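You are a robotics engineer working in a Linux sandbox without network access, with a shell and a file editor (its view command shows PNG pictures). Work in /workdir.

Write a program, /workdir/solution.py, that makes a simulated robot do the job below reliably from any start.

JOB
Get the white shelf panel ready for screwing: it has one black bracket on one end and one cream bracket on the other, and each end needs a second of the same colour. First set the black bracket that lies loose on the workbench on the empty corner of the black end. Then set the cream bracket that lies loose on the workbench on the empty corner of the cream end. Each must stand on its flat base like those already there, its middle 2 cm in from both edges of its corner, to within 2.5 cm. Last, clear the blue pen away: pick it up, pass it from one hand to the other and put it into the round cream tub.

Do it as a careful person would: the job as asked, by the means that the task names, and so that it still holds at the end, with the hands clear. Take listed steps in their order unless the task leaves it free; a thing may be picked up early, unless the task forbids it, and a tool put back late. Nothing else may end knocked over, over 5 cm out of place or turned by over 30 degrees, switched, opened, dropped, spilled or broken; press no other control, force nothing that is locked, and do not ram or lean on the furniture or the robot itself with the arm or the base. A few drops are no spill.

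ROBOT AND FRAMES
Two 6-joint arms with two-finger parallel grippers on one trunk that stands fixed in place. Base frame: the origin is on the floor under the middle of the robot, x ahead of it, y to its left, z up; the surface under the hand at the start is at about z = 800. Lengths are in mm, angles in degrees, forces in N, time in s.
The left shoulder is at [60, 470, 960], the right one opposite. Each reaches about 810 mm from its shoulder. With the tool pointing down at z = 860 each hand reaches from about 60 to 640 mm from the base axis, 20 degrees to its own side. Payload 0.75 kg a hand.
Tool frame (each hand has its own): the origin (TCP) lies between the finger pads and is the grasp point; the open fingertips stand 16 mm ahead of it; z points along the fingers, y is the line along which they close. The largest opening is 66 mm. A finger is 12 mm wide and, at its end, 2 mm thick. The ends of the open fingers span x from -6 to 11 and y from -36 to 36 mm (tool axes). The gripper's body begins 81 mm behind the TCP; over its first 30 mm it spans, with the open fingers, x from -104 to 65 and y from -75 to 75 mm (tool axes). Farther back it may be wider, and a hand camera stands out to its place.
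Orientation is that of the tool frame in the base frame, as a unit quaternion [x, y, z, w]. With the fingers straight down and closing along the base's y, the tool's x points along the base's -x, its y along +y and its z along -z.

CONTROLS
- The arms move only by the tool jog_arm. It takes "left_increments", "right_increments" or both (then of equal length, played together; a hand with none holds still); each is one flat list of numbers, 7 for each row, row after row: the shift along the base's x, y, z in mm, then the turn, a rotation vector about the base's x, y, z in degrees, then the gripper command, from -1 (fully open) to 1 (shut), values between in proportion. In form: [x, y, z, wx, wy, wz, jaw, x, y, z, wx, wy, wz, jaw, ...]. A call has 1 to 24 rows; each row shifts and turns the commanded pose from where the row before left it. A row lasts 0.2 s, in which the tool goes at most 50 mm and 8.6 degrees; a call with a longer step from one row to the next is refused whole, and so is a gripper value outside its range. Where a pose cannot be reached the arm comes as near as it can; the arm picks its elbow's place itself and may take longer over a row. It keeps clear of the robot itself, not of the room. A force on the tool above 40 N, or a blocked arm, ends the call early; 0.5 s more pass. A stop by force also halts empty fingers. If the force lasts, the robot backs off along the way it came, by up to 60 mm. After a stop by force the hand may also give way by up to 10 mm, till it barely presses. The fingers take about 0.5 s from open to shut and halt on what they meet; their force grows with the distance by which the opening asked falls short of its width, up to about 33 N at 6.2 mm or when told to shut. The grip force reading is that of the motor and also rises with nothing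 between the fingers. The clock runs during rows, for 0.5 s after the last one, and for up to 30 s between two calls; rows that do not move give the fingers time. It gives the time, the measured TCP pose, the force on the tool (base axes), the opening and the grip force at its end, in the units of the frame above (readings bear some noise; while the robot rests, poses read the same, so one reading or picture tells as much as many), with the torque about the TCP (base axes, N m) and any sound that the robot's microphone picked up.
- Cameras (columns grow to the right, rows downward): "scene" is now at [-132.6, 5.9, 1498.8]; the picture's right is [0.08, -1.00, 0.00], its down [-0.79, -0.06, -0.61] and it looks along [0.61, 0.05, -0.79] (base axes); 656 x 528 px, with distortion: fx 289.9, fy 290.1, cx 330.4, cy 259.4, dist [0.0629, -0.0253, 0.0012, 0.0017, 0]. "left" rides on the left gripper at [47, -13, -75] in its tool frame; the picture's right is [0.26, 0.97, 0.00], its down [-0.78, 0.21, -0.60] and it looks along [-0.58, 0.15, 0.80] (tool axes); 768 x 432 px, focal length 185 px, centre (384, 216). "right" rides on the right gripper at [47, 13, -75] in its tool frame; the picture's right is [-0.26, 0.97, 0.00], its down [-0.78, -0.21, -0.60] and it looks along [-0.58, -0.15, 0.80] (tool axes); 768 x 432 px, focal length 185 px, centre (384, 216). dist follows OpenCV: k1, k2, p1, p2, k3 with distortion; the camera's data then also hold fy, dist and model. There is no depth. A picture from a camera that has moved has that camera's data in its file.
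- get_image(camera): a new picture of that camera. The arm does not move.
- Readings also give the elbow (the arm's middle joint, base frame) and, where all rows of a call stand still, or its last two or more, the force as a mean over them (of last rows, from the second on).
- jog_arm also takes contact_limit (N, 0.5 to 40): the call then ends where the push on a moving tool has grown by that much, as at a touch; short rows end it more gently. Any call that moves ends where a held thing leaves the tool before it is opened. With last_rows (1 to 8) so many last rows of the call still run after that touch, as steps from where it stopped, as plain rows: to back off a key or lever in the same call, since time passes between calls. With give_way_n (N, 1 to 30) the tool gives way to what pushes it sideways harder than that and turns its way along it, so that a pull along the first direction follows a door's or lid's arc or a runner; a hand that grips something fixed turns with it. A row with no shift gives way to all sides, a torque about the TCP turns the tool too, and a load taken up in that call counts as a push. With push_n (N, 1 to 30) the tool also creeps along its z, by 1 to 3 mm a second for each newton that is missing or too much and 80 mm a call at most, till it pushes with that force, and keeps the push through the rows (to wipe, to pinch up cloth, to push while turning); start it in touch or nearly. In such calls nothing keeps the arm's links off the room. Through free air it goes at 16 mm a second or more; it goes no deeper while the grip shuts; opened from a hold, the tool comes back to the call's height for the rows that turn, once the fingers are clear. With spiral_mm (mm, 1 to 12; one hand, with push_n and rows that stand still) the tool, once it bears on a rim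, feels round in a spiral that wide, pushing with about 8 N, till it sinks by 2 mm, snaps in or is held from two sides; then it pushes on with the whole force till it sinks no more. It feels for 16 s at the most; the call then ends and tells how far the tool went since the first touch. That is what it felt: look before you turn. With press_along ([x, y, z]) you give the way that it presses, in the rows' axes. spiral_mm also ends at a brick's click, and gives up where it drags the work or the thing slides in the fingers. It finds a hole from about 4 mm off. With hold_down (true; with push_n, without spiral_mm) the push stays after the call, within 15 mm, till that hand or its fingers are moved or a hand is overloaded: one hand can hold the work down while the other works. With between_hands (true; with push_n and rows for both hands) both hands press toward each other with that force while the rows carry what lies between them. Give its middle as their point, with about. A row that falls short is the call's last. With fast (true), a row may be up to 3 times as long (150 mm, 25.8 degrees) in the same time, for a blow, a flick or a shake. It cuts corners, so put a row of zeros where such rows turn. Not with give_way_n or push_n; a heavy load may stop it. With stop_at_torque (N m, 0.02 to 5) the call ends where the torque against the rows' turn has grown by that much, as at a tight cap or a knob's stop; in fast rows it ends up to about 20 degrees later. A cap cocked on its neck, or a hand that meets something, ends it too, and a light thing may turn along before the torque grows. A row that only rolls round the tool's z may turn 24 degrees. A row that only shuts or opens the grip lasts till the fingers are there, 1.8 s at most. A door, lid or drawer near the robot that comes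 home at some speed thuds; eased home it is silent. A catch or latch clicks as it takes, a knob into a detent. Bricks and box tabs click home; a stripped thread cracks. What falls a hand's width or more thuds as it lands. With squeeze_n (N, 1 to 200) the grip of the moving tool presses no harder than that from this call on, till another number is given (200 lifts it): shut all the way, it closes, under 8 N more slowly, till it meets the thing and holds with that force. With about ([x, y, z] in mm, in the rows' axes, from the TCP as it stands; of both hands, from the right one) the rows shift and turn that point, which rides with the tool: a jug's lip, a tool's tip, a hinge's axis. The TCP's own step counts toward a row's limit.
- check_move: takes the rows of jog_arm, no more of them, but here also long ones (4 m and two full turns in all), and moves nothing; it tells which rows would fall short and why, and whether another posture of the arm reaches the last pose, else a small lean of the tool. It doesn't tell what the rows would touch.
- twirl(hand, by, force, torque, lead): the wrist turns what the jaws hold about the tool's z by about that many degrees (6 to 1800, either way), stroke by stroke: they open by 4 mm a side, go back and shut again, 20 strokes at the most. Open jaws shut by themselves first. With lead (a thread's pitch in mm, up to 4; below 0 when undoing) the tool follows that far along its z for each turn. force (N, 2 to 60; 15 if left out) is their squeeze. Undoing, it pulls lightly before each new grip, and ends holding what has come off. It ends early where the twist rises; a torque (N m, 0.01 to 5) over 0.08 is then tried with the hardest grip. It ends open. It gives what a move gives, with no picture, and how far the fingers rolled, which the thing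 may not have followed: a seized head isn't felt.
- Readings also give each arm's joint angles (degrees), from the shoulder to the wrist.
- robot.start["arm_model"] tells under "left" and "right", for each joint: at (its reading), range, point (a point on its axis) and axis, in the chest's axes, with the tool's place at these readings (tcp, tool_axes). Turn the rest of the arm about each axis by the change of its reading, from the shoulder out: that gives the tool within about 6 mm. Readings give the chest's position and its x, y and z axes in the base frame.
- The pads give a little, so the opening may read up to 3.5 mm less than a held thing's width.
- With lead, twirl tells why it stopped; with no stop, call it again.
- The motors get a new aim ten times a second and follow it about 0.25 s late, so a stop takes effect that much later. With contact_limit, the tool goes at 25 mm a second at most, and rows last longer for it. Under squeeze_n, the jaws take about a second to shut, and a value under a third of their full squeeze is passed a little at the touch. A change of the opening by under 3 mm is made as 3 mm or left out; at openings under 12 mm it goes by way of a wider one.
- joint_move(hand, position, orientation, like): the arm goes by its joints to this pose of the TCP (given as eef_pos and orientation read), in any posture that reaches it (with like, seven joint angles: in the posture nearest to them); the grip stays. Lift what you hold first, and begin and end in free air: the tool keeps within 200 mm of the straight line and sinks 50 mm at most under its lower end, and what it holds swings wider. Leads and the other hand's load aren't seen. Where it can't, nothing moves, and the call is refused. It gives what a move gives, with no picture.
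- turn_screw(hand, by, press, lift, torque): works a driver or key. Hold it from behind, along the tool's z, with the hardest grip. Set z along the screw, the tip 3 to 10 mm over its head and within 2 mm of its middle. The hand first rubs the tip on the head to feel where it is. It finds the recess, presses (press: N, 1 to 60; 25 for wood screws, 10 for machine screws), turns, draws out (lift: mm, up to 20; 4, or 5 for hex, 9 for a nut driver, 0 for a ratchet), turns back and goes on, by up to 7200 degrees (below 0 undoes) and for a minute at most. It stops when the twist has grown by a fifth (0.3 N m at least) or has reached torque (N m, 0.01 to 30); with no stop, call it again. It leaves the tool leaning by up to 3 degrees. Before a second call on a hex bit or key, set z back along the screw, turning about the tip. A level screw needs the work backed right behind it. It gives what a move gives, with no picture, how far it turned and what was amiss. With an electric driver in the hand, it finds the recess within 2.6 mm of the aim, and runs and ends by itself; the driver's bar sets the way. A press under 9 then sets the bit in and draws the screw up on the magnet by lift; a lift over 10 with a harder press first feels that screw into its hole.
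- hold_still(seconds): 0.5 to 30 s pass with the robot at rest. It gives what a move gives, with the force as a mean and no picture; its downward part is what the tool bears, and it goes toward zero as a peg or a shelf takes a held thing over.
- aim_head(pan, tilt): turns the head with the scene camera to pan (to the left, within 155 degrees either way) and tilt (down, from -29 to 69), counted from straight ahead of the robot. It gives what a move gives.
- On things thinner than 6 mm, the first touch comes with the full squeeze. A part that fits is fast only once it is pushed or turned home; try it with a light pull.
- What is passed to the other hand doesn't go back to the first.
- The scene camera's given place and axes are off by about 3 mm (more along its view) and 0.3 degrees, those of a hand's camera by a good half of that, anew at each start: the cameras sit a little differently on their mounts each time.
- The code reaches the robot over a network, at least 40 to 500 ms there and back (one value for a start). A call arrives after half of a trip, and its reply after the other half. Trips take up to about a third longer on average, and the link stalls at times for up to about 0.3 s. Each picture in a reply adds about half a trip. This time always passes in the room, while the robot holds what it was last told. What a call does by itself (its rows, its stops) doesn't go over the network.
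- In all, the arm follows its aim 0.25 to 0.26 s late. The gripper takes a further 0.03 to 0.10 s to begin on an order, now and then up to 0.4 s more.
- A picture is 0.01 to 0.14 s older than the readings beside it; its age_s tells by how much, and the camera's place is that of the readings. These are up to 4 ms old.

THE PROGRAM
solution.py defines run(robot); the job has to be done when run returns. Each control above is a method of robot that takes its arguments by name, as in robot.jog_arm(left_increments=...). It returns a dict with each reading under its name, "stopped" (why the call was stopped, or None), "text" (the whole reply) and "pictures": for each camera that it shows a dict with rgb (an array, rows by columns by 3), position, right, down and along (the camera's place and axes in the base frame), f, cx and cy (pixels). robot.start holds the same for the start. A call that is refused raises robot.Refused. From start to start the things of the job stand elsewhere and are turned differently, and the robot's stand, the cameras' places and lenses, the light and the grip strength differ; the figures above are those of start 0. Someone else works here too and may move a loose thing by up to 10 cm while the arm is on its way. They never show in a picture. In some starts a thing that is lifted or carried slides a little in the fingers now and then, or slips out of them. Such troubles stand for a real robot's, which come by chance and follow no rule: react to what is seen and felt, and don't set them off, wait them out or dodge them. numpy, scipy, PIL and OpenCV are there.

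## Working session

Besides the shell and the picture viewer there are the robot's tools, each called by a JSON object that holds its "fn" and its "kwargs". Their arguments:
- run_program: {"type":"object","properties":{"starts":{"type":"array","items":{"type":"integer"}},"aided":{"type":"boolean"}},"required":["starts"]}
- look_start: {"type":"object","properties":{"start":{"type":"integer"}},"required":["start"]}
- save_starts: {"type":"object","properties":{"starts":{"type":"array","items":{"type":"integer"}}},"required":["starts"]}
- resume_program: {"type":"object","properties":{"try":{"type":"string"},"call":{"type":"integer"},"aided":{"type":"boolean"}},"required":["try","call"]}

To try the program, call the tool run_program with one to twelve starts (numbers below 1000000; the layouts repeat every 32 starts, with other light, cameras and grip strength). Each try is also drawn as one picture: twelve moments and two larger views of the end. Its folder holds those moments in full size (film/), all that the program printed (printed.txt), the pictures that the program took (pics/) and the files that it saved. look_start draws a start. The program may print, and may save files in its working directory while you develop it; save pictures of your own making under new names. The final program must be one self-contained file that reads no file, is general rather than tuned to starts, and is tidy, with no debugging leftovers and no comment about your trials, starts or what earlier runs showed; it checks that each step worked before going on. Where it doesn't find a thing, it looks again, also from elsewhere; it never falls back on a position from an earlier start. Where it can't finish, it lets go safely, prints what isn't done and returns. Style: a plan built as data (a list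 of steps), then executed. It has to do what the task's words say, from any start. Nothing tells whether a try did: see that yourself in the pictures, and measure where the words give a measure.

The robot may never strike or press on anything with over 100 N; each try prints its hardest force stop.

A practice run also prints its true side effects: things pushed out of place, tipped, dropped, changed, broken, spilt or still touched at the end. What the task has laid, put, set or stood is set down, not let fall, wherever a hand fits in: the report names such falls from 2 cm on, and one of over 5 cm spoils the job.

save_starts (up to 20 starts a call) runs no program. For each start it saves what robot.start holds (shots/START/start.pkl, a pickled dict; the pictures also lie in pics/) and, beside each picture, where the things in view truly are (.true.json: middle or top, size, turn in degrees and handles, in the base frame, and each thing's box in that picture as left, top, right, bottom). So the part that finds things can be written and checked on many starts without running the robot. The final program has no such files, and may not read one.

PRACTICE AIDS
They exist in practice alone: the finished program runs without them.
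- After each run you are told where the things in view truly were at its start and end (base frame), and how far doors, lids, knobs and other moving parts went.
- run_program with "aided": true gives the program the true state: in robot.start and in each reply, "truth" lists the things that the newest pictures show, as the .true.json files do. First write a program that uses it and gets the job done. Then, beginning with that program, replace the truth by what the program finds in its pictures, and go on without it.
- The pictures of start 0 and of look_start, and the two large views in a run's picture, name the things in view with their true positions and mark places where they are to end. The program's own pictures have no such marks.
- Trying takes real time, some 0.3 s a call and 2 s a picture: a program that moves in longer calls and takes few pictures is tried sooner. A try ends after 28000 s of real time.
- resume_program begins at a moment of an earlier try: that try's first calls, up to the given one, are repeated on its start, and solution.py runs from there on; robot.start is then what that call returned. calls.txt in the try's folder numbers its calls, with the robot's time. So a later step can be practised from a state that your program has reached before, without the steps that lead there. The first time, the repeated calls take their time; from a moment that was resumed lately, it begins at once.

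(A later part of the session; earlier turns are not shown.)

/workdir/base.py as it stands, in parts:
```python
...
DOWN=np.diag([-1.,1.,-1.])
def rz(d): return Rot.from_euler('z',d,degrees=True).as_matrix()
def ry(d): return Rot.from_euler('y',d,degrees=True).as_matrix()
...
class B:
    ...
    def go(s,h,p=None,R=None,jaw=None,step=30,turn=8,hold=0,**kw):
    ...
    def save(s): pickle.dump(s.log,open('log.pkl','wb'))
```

{"fn": "run_program", "kwargs": {"starts": [0], "aided": true}}

```text
start 0: the program ran to its end; ended at 49 s after 51 calls; force stops 0; side effects: none; picture: runs/002_start0/film.png
truly, at the start (base frame, mm): shelf bracket middle [331.0, -171.0, 809.0], turned 134.0 degrees; shelf panel face top [382.0, 107.0, 810.0], turned -45.0 degrees; shelf bracket middle [453.0, 240.0, 809.0], turned -90.0 degrees; ballpoint pen middle [324.0, -27.0, 804.0], turned 95.0 degrees; screw tub middle [625.0, 298.0, 843.0], turned -90.0 degrees; shelf panel middle [382.0, 107.0, 805.0], turned -45.0 degrees; drill shaving middle [256.0, 300.0, 803.0], turned 126.0 degrees; shelf bracket middle [242.0, 191.0, 819.0], turned -90.0 degrees; crumpled paper wipe middle [435.0, 507.0, 812.0], its own corners [[419.0, 555.0, 808.0], [402.0, 450.0, 805.0], [475.0, 461.0, 813.0], [450.0, 568.0, 815.0]], 67% lying open; shelf bracket middle [529.0, 21.0, 819.0], turned -135.0 degrees; steel pincers middle [443.0, 542.0, 805.0], turned -155.0 degrees; spray button middle [705.0, 240.0, 915.0], slid to -0.0 (shut 0.0, open 4.0); pincers handle middle [448.0, 556.0, 804.0], turned to 0.0 degrees (shut 0.0, open 30.0); sprayer collar middle [705.0, 240.0, 898.0], turned 110.0 degrees; marking gauge strip middle [556.0, 546.0, 804.0], turned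 -102.0 degrees; small spray bottle middle [705.0, 240.0, 851.0], turned 110.0 degrees
truly, at the end (base frame, mm): shelf bracket middle [330.0, -180.0, 809.0], turned 146.0 degrees; shelf panel face top [382.0, 107.0, 810.0], turned -45.0 degrees; shelf bracket middle [453.0, 240.0, 809.0], turned -90.0 degrees; ballpoint pen middle [324.0, -27.0, 804.0], turned 95.0 degrees; screw tub middle [625.0, 298.0, 843.0], turned -90.0 degrees; crumpled paper wipe middle [435.0, 507.0, 812.0], its own corners [[419.0, 555.0, 808.0], [402.0, 450.0, 805.0], [475.0, 461.0, 813.0], [450.0, 568.0, 815.0]], 67% lying open; shelf bracket middle [529.0, 21.0, 819.0], turned -135.0 degrees; shelf panel middle [382.0, 107.0, 805.0], turned -45.0 degrees; pincers handle middle [448.0, 556.0, 804.0], turned to 0.0 degrees (shut 0.0, open 30.0); steel pincers middle [443.0, 542.0, 805.0], turned -155.0 degrees; long drawer board middle [626.0, -354.0, 885.0], turned -6.0 degrees; long drawer board middle [626.0, -352.0, 875.0], turned -6.0 degrees; long drawer board middle [628.0, -353.0, 865.0], turned -6.0 degrees; long drawer board middle [627.0, -349.0, 855.0], turned -6.0 degrees; long drawer board middle [619.0, -340.0, 815.0], turned -7.0 degrees; long drawer board middle [615.0, -342.0, 805.0], turned -7.0 degrees
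truly, parts that move: spray button slides from 0 (shut) to 4 (open) mm: -0 at the start, -0 to -0 on the way, -0 at the end; pincers handle turns from 0 (shut) to 30 (open) degrees: 0 at the start, 0 to 0 on the way, 0 at the end
5, 0.8, -1.0] gap 65.9 0.2 None []
 right t 35.6 cmd [ 331. -171.  815.] err [-1.8 -3.1  2.7] rot [-0.3 -0.7 -0.2] F [-1.6, -0.7, -6.3] gap 65.9 0.0 None []
 right t 36.5 cmd [ 331. -171.  818.] err [-3.  -4.8 -0.1] rot [-0.8 -0.3 -0.2] F [0.2, -0.2, -4.4] gap 65.9 0.0 None []
 right t 37.4 cmd [ 331. -171.  821.] err [-3.8 -5.5 -2.7] rot [-1.  -0.1 -0.2] F [1.8, 2.2, -5.6] gap 65.9 0.2 None []
 right t 38.3 cmd [ 331. -171.  824.] err [-4.9 -6.9 -5.2] rot [-1.4  0.2 -0.2] F [-2.0, -2.3, -7.5] gap 65.9 0.1 None []
 right t 39.2 cmd [ 331. -171.  827.] err [-6.3 -8.3 -8.1] rot [-1.9  0.6 -0.2] F [-0.6, -1.3, -10.8] gap 65.9 0.1 None []
 right t 41.0 cmd [ 331. -171.  827.] err [-5.9 -8.  -6.8] rot [-1.8  0.5  0.2] F [2.6, 3.8, -2.7] gap 18.3 32.7 None []
 right t 42.4 cmd [ 331. -171.  880.] err [ -4.9  -7.  -10.6] rot [-1.7  0.5  0.2] F [-1.5, -2.0, -9.4] gap 18.3 32.8 None []
 right t 44.1 cmd [ 331. -171.  810.] err [-2.8 -4.5 60.5] rot [-1.  -0.1  0.2] F [5.8, 7.4, 1.7] gap 18.3 33.2 stopped in row 3 (right hand): the force on the tool changed by as much as was asked; the commanded pose now lies on the row's line, as far along as the tool got []
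time_s: 44.1
left_eef_pos: [300.5, 451.1, 1082.0]
left_orientation: [-0.002, 1.0, 0.0, -0.003]
left_contact_force: [-0.8, 0.7, -0.9]
left_ft_torque: [-0.09, -0.25, -0.01]
left_finger_gap: 65.9
left_grasp_force: 0.0
left_joint angles: [4.5, -21.8, 0.0, 107.8, 0.1, 94.5, 4.6]
left_elbow: [4.0, 474.1, 1260.9]
right_eef_pos: [328.2, -175.5, 870.5]
right_orientation: [0.389, 0.921, -0.008, 0.004]
right_contact_force: [5.8, 7.4, 1.7]
right_ft_torque: [-0.35, 0.23, 0.02]
right_finger_gap: 18.3
right_grasp_force: 33.2
right_joint angles: [48.0, 17.4, 0.0, 104.5, -0.8, 58.9, 94.2]
right_elbow: [157.9, -361.1, 1228.1]
right joints allow a turn about the tool's z of: [80.0, -270.0]
chest position: [-0.0, -0.1, 959.9]
chest axes: [[1.0, 0.0, 0.0], [0.0, 1.0, 0.0], [0.0, 0.0, 1.0]]
head pan, tilt: [4.9, 52.1]
stopped in row 3 (right hand): the force on the tool changed by as much as was asked; the commanded pose now lies on the row's line, as far along as the tool got
 right t 45.4 cmd [ 331. -171.  810.] err [-2.3 -3.9 57.9] rot [-0.7 -0.5  0.2] F [8.2, 10.3, 0.1] gap 18.3 32.8 None []
 right t 46.9 cmd [ 331. -171.  810.] err [-2.3 -3.9 57.9] rot [-0.7 -0.5  0.2] F [4.9, 5.1, -1.7] gap 65.9 0.1 None []
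 right t 48.2 cmd [ 331. -171.  900.] err [-3.  -5.1 47.7] rot [-1.7  0.5  0.3] F [-1.2, -0.3, -9.3] gap 65.9 0.1 None []
```

```bash
cd /workdir; ls runs/002_start0 runs/002_start0/pics; grep -v "^left_\|^right_\|^chest" runs/002_start0/printed.txt | head -50 | cut -c1-260
```

```text
runs/002_start0:
calls.txt
film
film.png
log.pkl
pics
printed.txt
solution.py

runs/002_start0/pics:
000_left.json
000_left.png
000_right.json
000_right.png
000_scene.json
000_scene.png
007_scene.json
007_scene.png
009_right.json
009_right.png
011_right.json
011_right.png
014_right.json
014_right.png
015_scene.json
015_scene.png
017_right.json
017_right.png
019_right.json
019_right.png
036_right.json
036_right.png
037_scene.json
037_scene.png
049_right.json
049_right.png
052_right.json
052_right.png
054_right.json
054_right.png
059_right.json
059_right.png
<class 'list'> [{'name': 'shelf bracket', 'centre': [331.0, -171.0, 809.0], 'size': [41.0, 19.0, 19.0], 'yaw': 134.0, 'tilt': 0, 'foot_top_z': [800.0, 819.0]}, {'name': 'shelf panel face', 'top': [382.0, 107.0, 810.0], 'size': [340.0, 127.0], 'yaw': -45.0}, {'
 right t 2.9 cmd [ 300. -350. 1080.] err [2.9 1.8 3.6] rot [0.6 0.5 0.1] F [13.1, 7.0, 7.0] gap 65.9 0.1 None []
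time_s: 2.9
right joints allow a turn about the tool's z of: [150.0, -200.0]
head pan, tilt: [4.5, 52.5]
 right t 3.8 cmd [ 300. -350. 1080.] err [3.  0.7 3.6] rot [0.6 0.5 0. ] F [12.2, 7.5, 6.8] gap 65.9 0.0 None []
 right t 4.7 cmd [ 300. -350. 1080.] err [3.  0.7 3.6] rot [0.6 0.5 0. ] F [11.9, 8.0, 7.2] gap 65.9 0.1 None []
 left t 6.4 cmd [ 300.  450. 1080.] err [1.7 0.3 2.1] rot [0.1 0.6 0.1] F [10.0, -2.0, 6.5] gap 65.9 0.1 None []
[]
taken
dict_keys(['stopped', 'text', 'taken', 'truth', 'pictures'])
 right t 10.3 cmd [ 331. -171.  950.] err [-2.9 -5.7  7.9] rot [ 0.3  1.1 -0.6] F [-10.5, -11.3, -1.2] gap 65.9 0.0 None []
 right t 11.7 cmd [ 331. -171.  900.] err [ 0.5 -1.7 12.9] rot [1.1 0.2 0. ] F [2.4, 3.0, 6.8] gap 65.9 0.1 None []
 right t 13.2 cmd [ 331. -171.  860.] err [-0.7 -2.4 11.7] rot [1.1 0.2 0. ] F [2.4, 2.6, 6.3] gap 65.9 0.0 None []
 right t 16.9 cmd [ 331. -171.  860.] err [-1.2 -4.2  7.5] rot [-0.1 -0.8 -0.2] F [-3.0, -5.2, 0.4] gap 65.9 0.0 None []
 right t 18.2 cmd [ 331. -171.  840.] err [-1.  -2.3 11.9] rot [ 0.1 -1.  -0.3] F [3.6, 2.4, 6.8] gap 65.9 0.0 None []
 right t 19.4 cmd [ 331. -171.  836.] err [-0.9 -2.6 11.1] rot [ 0.1 -1.  -0.3] F [2.8, 2.8, 6.8] gap 65.9 0.0 None []
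 right t 20.3 cmd [ 331. -171.  833.] err [-0.9 -2.1 10.6] rot [ 0.1 -1.  -0.3] F [2.5, 3.7, 6.4] gap 65.9 0.1 None []
 right t 21.2 cmd [ 331. -171.  830.] err [-0.7 -2.1 11.6] rot [ 0.1 -1.  -0.3] F [3.2, 2.1, 7.5] gap 65.9 0.1 None []
 right t 22.1 cmd [ 331. -171.  827.] err [-0.3 -1.5 10.9] rot [ 0.1 -1.  -0.2] F [2.3, 2.8, 6.7] gap 65.9 0.2 None []
 right t 23.1 cmd [ 331. -171.  824.] err [-0.6 -1.6 11.5] rot [ 0.1 -1.  -0.2] F [2.7, 2.9, 6.3] gap 65.9 0.2 None []
 right t 24.0 cmd [ 331. -171.  821.] err [-0.1 -1.5 11.2] rot [ 0.1 -1.  -0.2] F [2.4, 3.8, 7.1] gap 65.9 0.2 None []
 right t 24.9 cmd [ 331. -171.  818.] err [-0.4 -1.7 11.2] rot [ 0.2 -1.1 -0.2] F [2.6, 3.7, 6.4] gap 65.9 0.0 None []
 right t 25.8 cmd [ 331. -171.  815.] err [-0.3 -1.6 11.2] rot [ 0.1 -1.  -0.2] F [3.1, 3.0, 6.5] gap 65.9 0.1 None []
 right t 26.7 cmd [ 331. -171.  812.] err [-0.4 -1.4 11.4] rot [ 0.1 -1.  -0.2] F [4.0, 2.6, 6.1] gap 65.9 0.0 None []
 right t 27.6 cmd [ 331. -171.  809.] err [-0.7 -1.9 11.7] rot [ 0.1 -1.  -0.2] F [2.4, 3.5, 5.8] gap 65.9 0.0 None []
 right t 28.6 cmd [ 331. -171.  806.] err [-0.3 -1.5 12. ] rot [ 0.2 -1.1 -0.2] F [2.8, 3.5, 7.1] gap 65.9 0.0 None []
 right t 29.5 cmd [ 331. -171.  803.] err [-0.4 -1.7 14. ] rot [ 0.3 -1.1 -0.2] F [1.6, 1.7, 12.7] gap 65.1 0.1 None []
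 right t 30.4 cmd [ 331. -171.  800.] err [-0.1 -1.5 16.8] rot [ 0.3 -1.3 -0.2] F [-0.4, -2.2, 18.1] gap 64.7 0.1 None []
 right t 31.9 cmd [ 331. -171.  803.] err [-0.1 -1.5 13.8] rot [ 0.3 -1.3 -0.2] F [-3.1, -4.7, 14.3] gap 64.7 0.1 None []
 right t 32.9 cmd [ 331. -171.  806.] err [-0.2 -1.7 10.9] rot [ 0.2 -1.2 -0.2] F [1.8, 2.3, 11.6] gap 65.1 0.0 None []
 right t 33.8 cmd [ 331. -171.  809.] err [-0.5 -2.   8. ] rot [ 0.1 -1.2 -0.2] F [0.1, -0.6, 6.4] gap 65.9 0.1 None []
 right t 34.7 cmd [ 331. -171.  812.] err [-0.7 -2.1  5.1] rot [ 0.1 -1.2 -0.2] F [-0.5, 0.8, -1.0] gap 65.9 0.2 None []
 right t 35.6 cmd [ 331. -171.  815.] err [-1.8 -3.1  2.7] rot [-0.3 -0.7 -0.2] F [-1.6, -0.7, -6.3] gap 65.9 0.0 None []
 right t 36.5 cmd [ 331. -171.  818.] err [-3.  -4.8 -0.1] rot [-0.8 -0.3 -0.2] F [0.2, -0.2, -4.4] gap 65.9 0.0 None []
 right t 37.4 cmd [ 331. -171.  821.] err [-3.8 -5.5 -2.7] rot [-1.  -0.1 -0.2] F [1.8, 2.2, -5.6] gap 65.9 0.2 None []
 right t 38.3 cmd [ 331. -171.  824.] err [-4.9 -6.9 -5.2] rot [-1.4  0.2 -0.2] F [-2.0, -2.3, -7.5] gap 65.9 0.1 None []
 right t 39.2 cmd [ 331. -171.  827.] err [-6.3 -8.3 -8.1] rot [-1.9  0.6 -0.2] F [-0.6, -1.3, -10.8] gap 65.9 0.1 None []
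 right t 41.0 cmd [ 331. -171.  827.] err [-5.9 -8.  -6.8] rot [-1.8  0.5  0.2] F [2.6, 3.8, -2.7] gap 18.3 32.7 None []
 right t 42.4 cmd [ 331. -171.  880.] err [ -4.9  -7.  -10.6] rot [-1.7  0.5  0.2] F [-1.5, -2.0, -9.4] gap 18.3 32.8 None []
 right t 44.1 cmd [ 331. -171.  810.] err [-2.8 -4.5 60.5] rot [-1.  -0.1  0.2] F [5.8, 7.4, 1.7] gap 18.3 33.2 stopped in row 3 (right hand): the force on the tool changed by as much as was asked; the commanded pose now lies on the row's line, as far along as
time_s: 44.1
right joints allow a turn about the tool's z of: [80.0, -270.0]
head pan, tilt: [4.9, 52.1]
stopped in row 3 (right hand): the force on the tool changed by as much as was asked; the commanded pose now lies on the row's line, as far along as the tool got
 right t 45.4 cmd [ 331. -171.  810.] err [-2.3 -3.9 57.9] rot [-0.7 -0.5  0.2] F [8.2, 10.3, 0.1] gap 18.3 32.8 None []
 right t 46.9 cmd [ 331. -171.  810.] err [-2.3 -3.9 57.9] rot [-0.7 -0.5  0.2] F [4.9, 5.1, -1.7] gap 65.9 0.1 None []
 right t 48.2 cmd [ 331. -171.  900.] err [-3.  -5.1 47.7] rot [-1.7  0.5  0.3] F [-1.2, -0.3, -9.3] gap 65.9 0.1 None []
```

```bash
cd /workdir && cat > mont.py <<'E'
import sys,cv2,numpy as np
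# usage: mont.py cols scale files...
cols=int(sys.argv[1]); sc=float(sys.argv[2]); ims=[]
for f in sys.argv[3:]:
    im=cv2.imread(f); im=cv2.resize(im,None,fx=sc,fy=sc,interpolation=cv2.INTER_CUBIC if sc>1 else cv2.INTER_AREA)
    cv2.putText(im,f.replace('runs/','').replace('pics/','')[-30:],(3,12),0,0.45,(0,255,0),1); ims.append(im)
H=max(i.shape[0] for i in ims); W=max(i.shape[1] for i in ims)
ims=[cv2.copyMakeBorder(i,0,H-i.shape[0],0,W-i.shape[1],0) for i in ims]
while len(ims)%cols: ims.append(np.zeros_like(ims[0]))
cv2.imwrite('/workdir/tmp/a.png',np.vstack([np.hstack(ims[k:k+cols]) for k in range(0,len(ims),cols)]))
E
cd runs/002_start0/pics; python3 /workdir/mont.py 2 1 009_right.png 011_right.png 014_right.png 017_right.png 036_right.png 049_right.png
```

```text
(no output)
```

View /workdir/tmp/a.png

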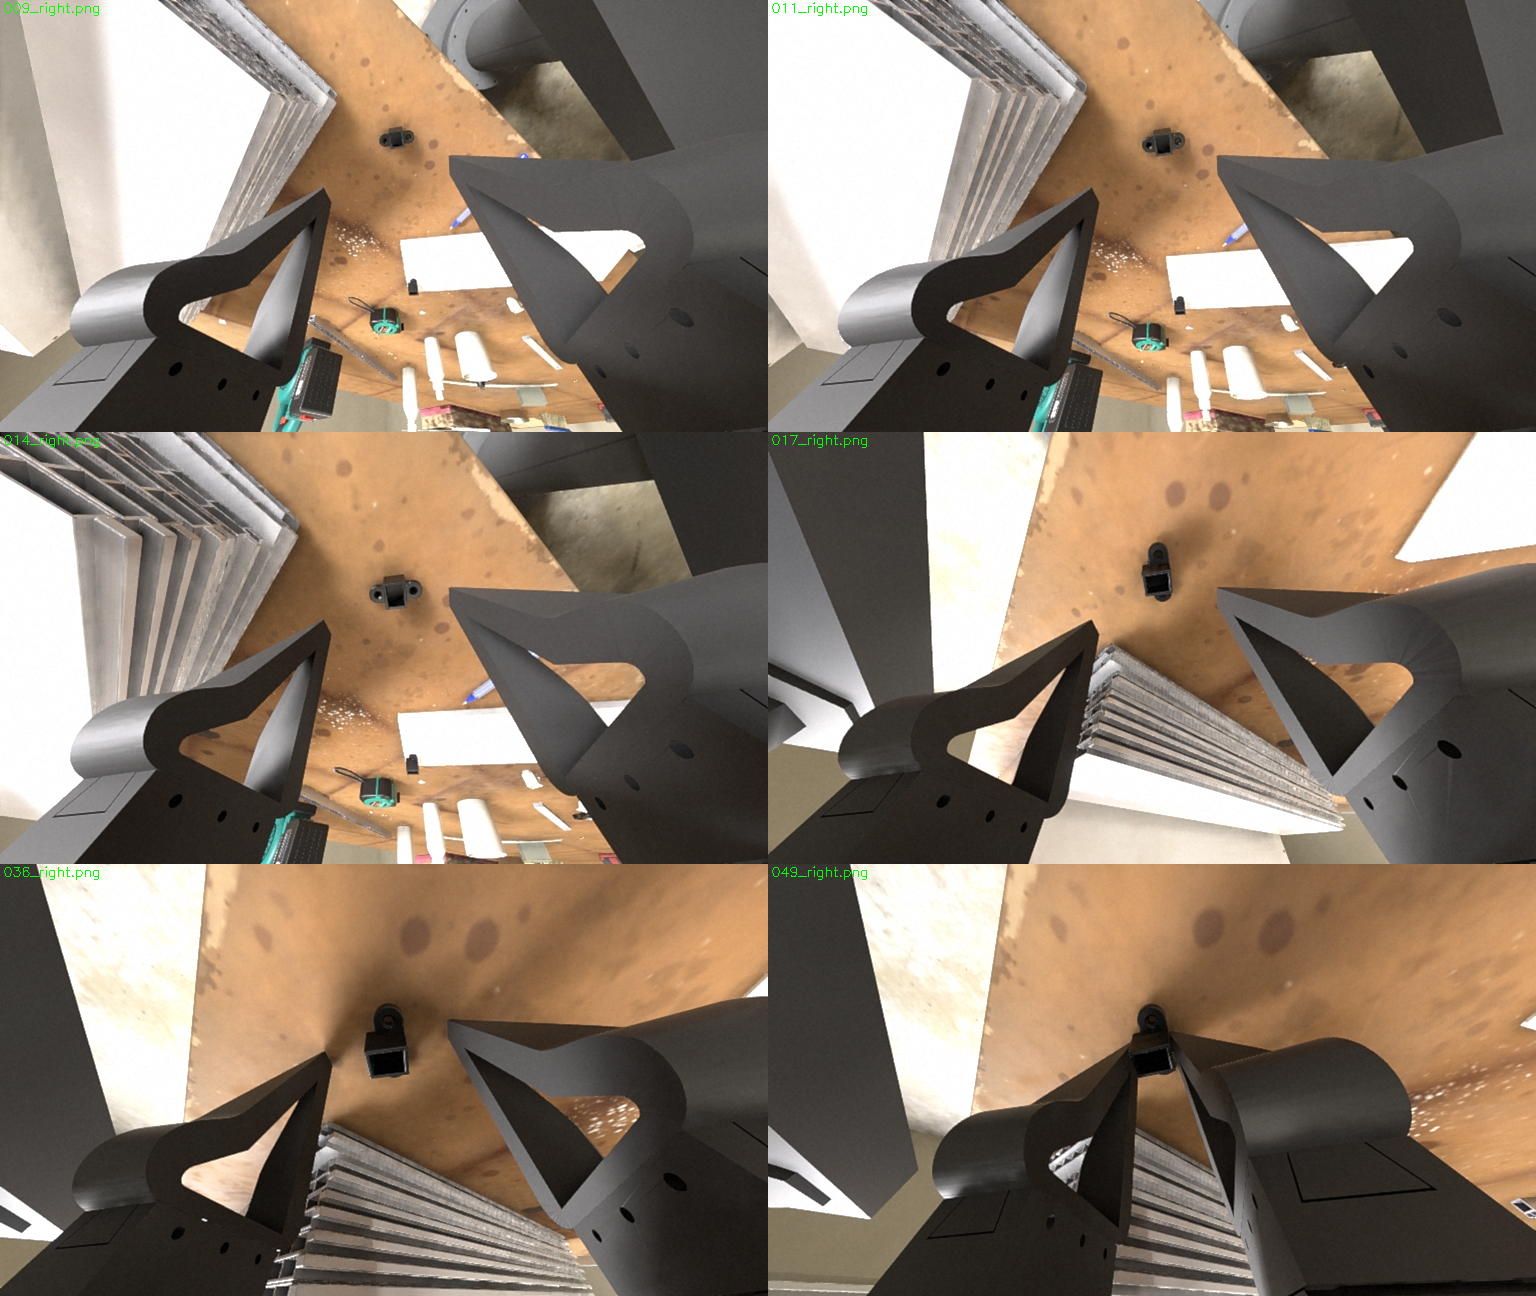

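View /workdir/runs/002_start0/pics/007_scene.png

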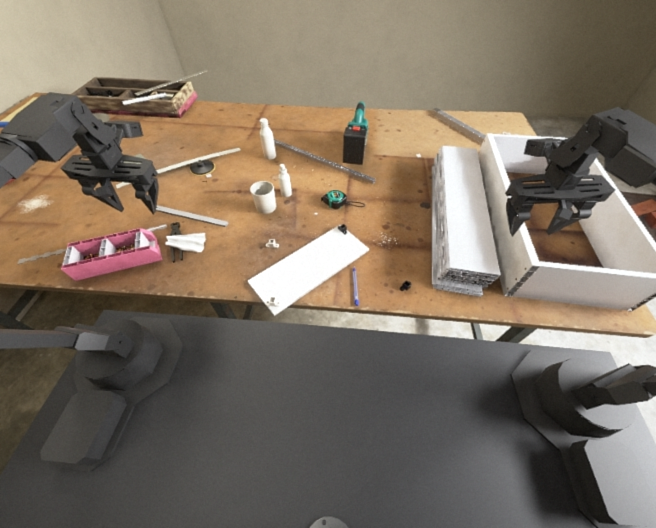

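```bash
cd /workdir && python3 - <<'E'
import cv2,numpy as np
t=[]
for f,c in [('011',(395,142)),('014',(396,160)),('017',(390,140)),('019',(390,155)),('036',(388,178)),('049',(385,178)),('052',(385,178)),('059',(385,130))]:
    im=cv2.imread(f'runs/002_start0/pics/{f}_right.png')
    p=im[c[1]-45:c[1]+45,c[0]-45:c[0]+45]
    p=(255*(p/255.)**0.55).astype(np.uint8)
    t.append(cv2.resize(p,(360,360),interpolation=cv2.INTER_CUBIC))
cv2.imwrite('tmp/a.png',np.vstack([np.hstack(t[:4]),np.hstack(t[4:])]))
E
cat base.py > solution.py; cat >> solution.py <<'E'
def run(robot):
    b=B(robot)
    T={}
    for t in robot.start['truth']: T.setdefault(t['name'],[]).append(t)
    pan=np.array(T['shelf panel'][0]['centre']); off=pan-[382,107,805]
    rec=[]
    def jm(h,p,R):
        b.last=robot.joint_move(hand=h,position=[float(x) for x in p],orientation=[float(x) for x in Rot.from_matrix(R).as_quat()]); b.cmd[h]=(np.array(p,float),R); b.show(h)
    def show(h,tag=''): rec.append((h,b.cmd[h],{k:v for k,v in b.last.items() if k not in('pictures','truth')}))
    b.show=show
    def pic(c,tag):
        r=robot.get_image(camera=c); b.log.append((tag,c,r,{k:v for k,v in b.last.items() if k not in('pictures','truth')}))
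    print(robot.check_move(right_increments=[0,0,10,0,0,0,-1]))
    print(robot.check_move(right_increments=[0,0,10,0,0,0,-1,600,0,0,0,0,0,-1])['text'])
    jm('right',[260,-470,1120],DOWN)
    jm('left',[260,470,1120],DOWN)
    robot.aim_head(pan=0,tilt=50); pic('scene','survey')
    for h in('left','right'):
        for j in(1,0,-1):
            b.go(h,jaw=j,hold=2); pic(h,'jaw')
    def frame(h,p,tilt,roll=0):
        s=np.array([60,470 if h=='left' else -470]); az=np.degrees(np.arctan2(p[1]-s[1],p[0]-s[0]))
        return rz(az)@ry(-tilt)@rz(roll)@DOWN
    for h,pts in(('right',[([324,-27,870],0,-45),([465,-36,880],15,0),([400,60,900],25,0)]),('left',[([453,240,865],20,0),([300,250,880],20,0),([400,150,900],30,0),([625,298,1010],80,0)])):
        for p,tilt,roll in pts:
            p=np.array(p)+off; R=frame(h,p,tilt,roll)
            b.go(h,[b.cmd[h][0][0]*.5+p[0]*.5,b.cmd[h][0][1]*.5+p[1]*.5,1080],R)
            b.go(h,p+[0,0,80],R); pic(h,'high')
            b.go(h,p,R); pic(h,'low'); pic('scene','low')
            for d in([0,0,40],[-30,0,40],[-30,30,40],[-30,-10,40],[0,-10,40],[0,0,100]):
                b.go(h,p+d,R)
        jm(h,[260,470 if h=='left' else -470,1120],DOWN)
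    b.save(); pickle.dump((robot.start['arm_model'],rec),open('rec.pkl','wb'))
E
```

```text
(no output)
```

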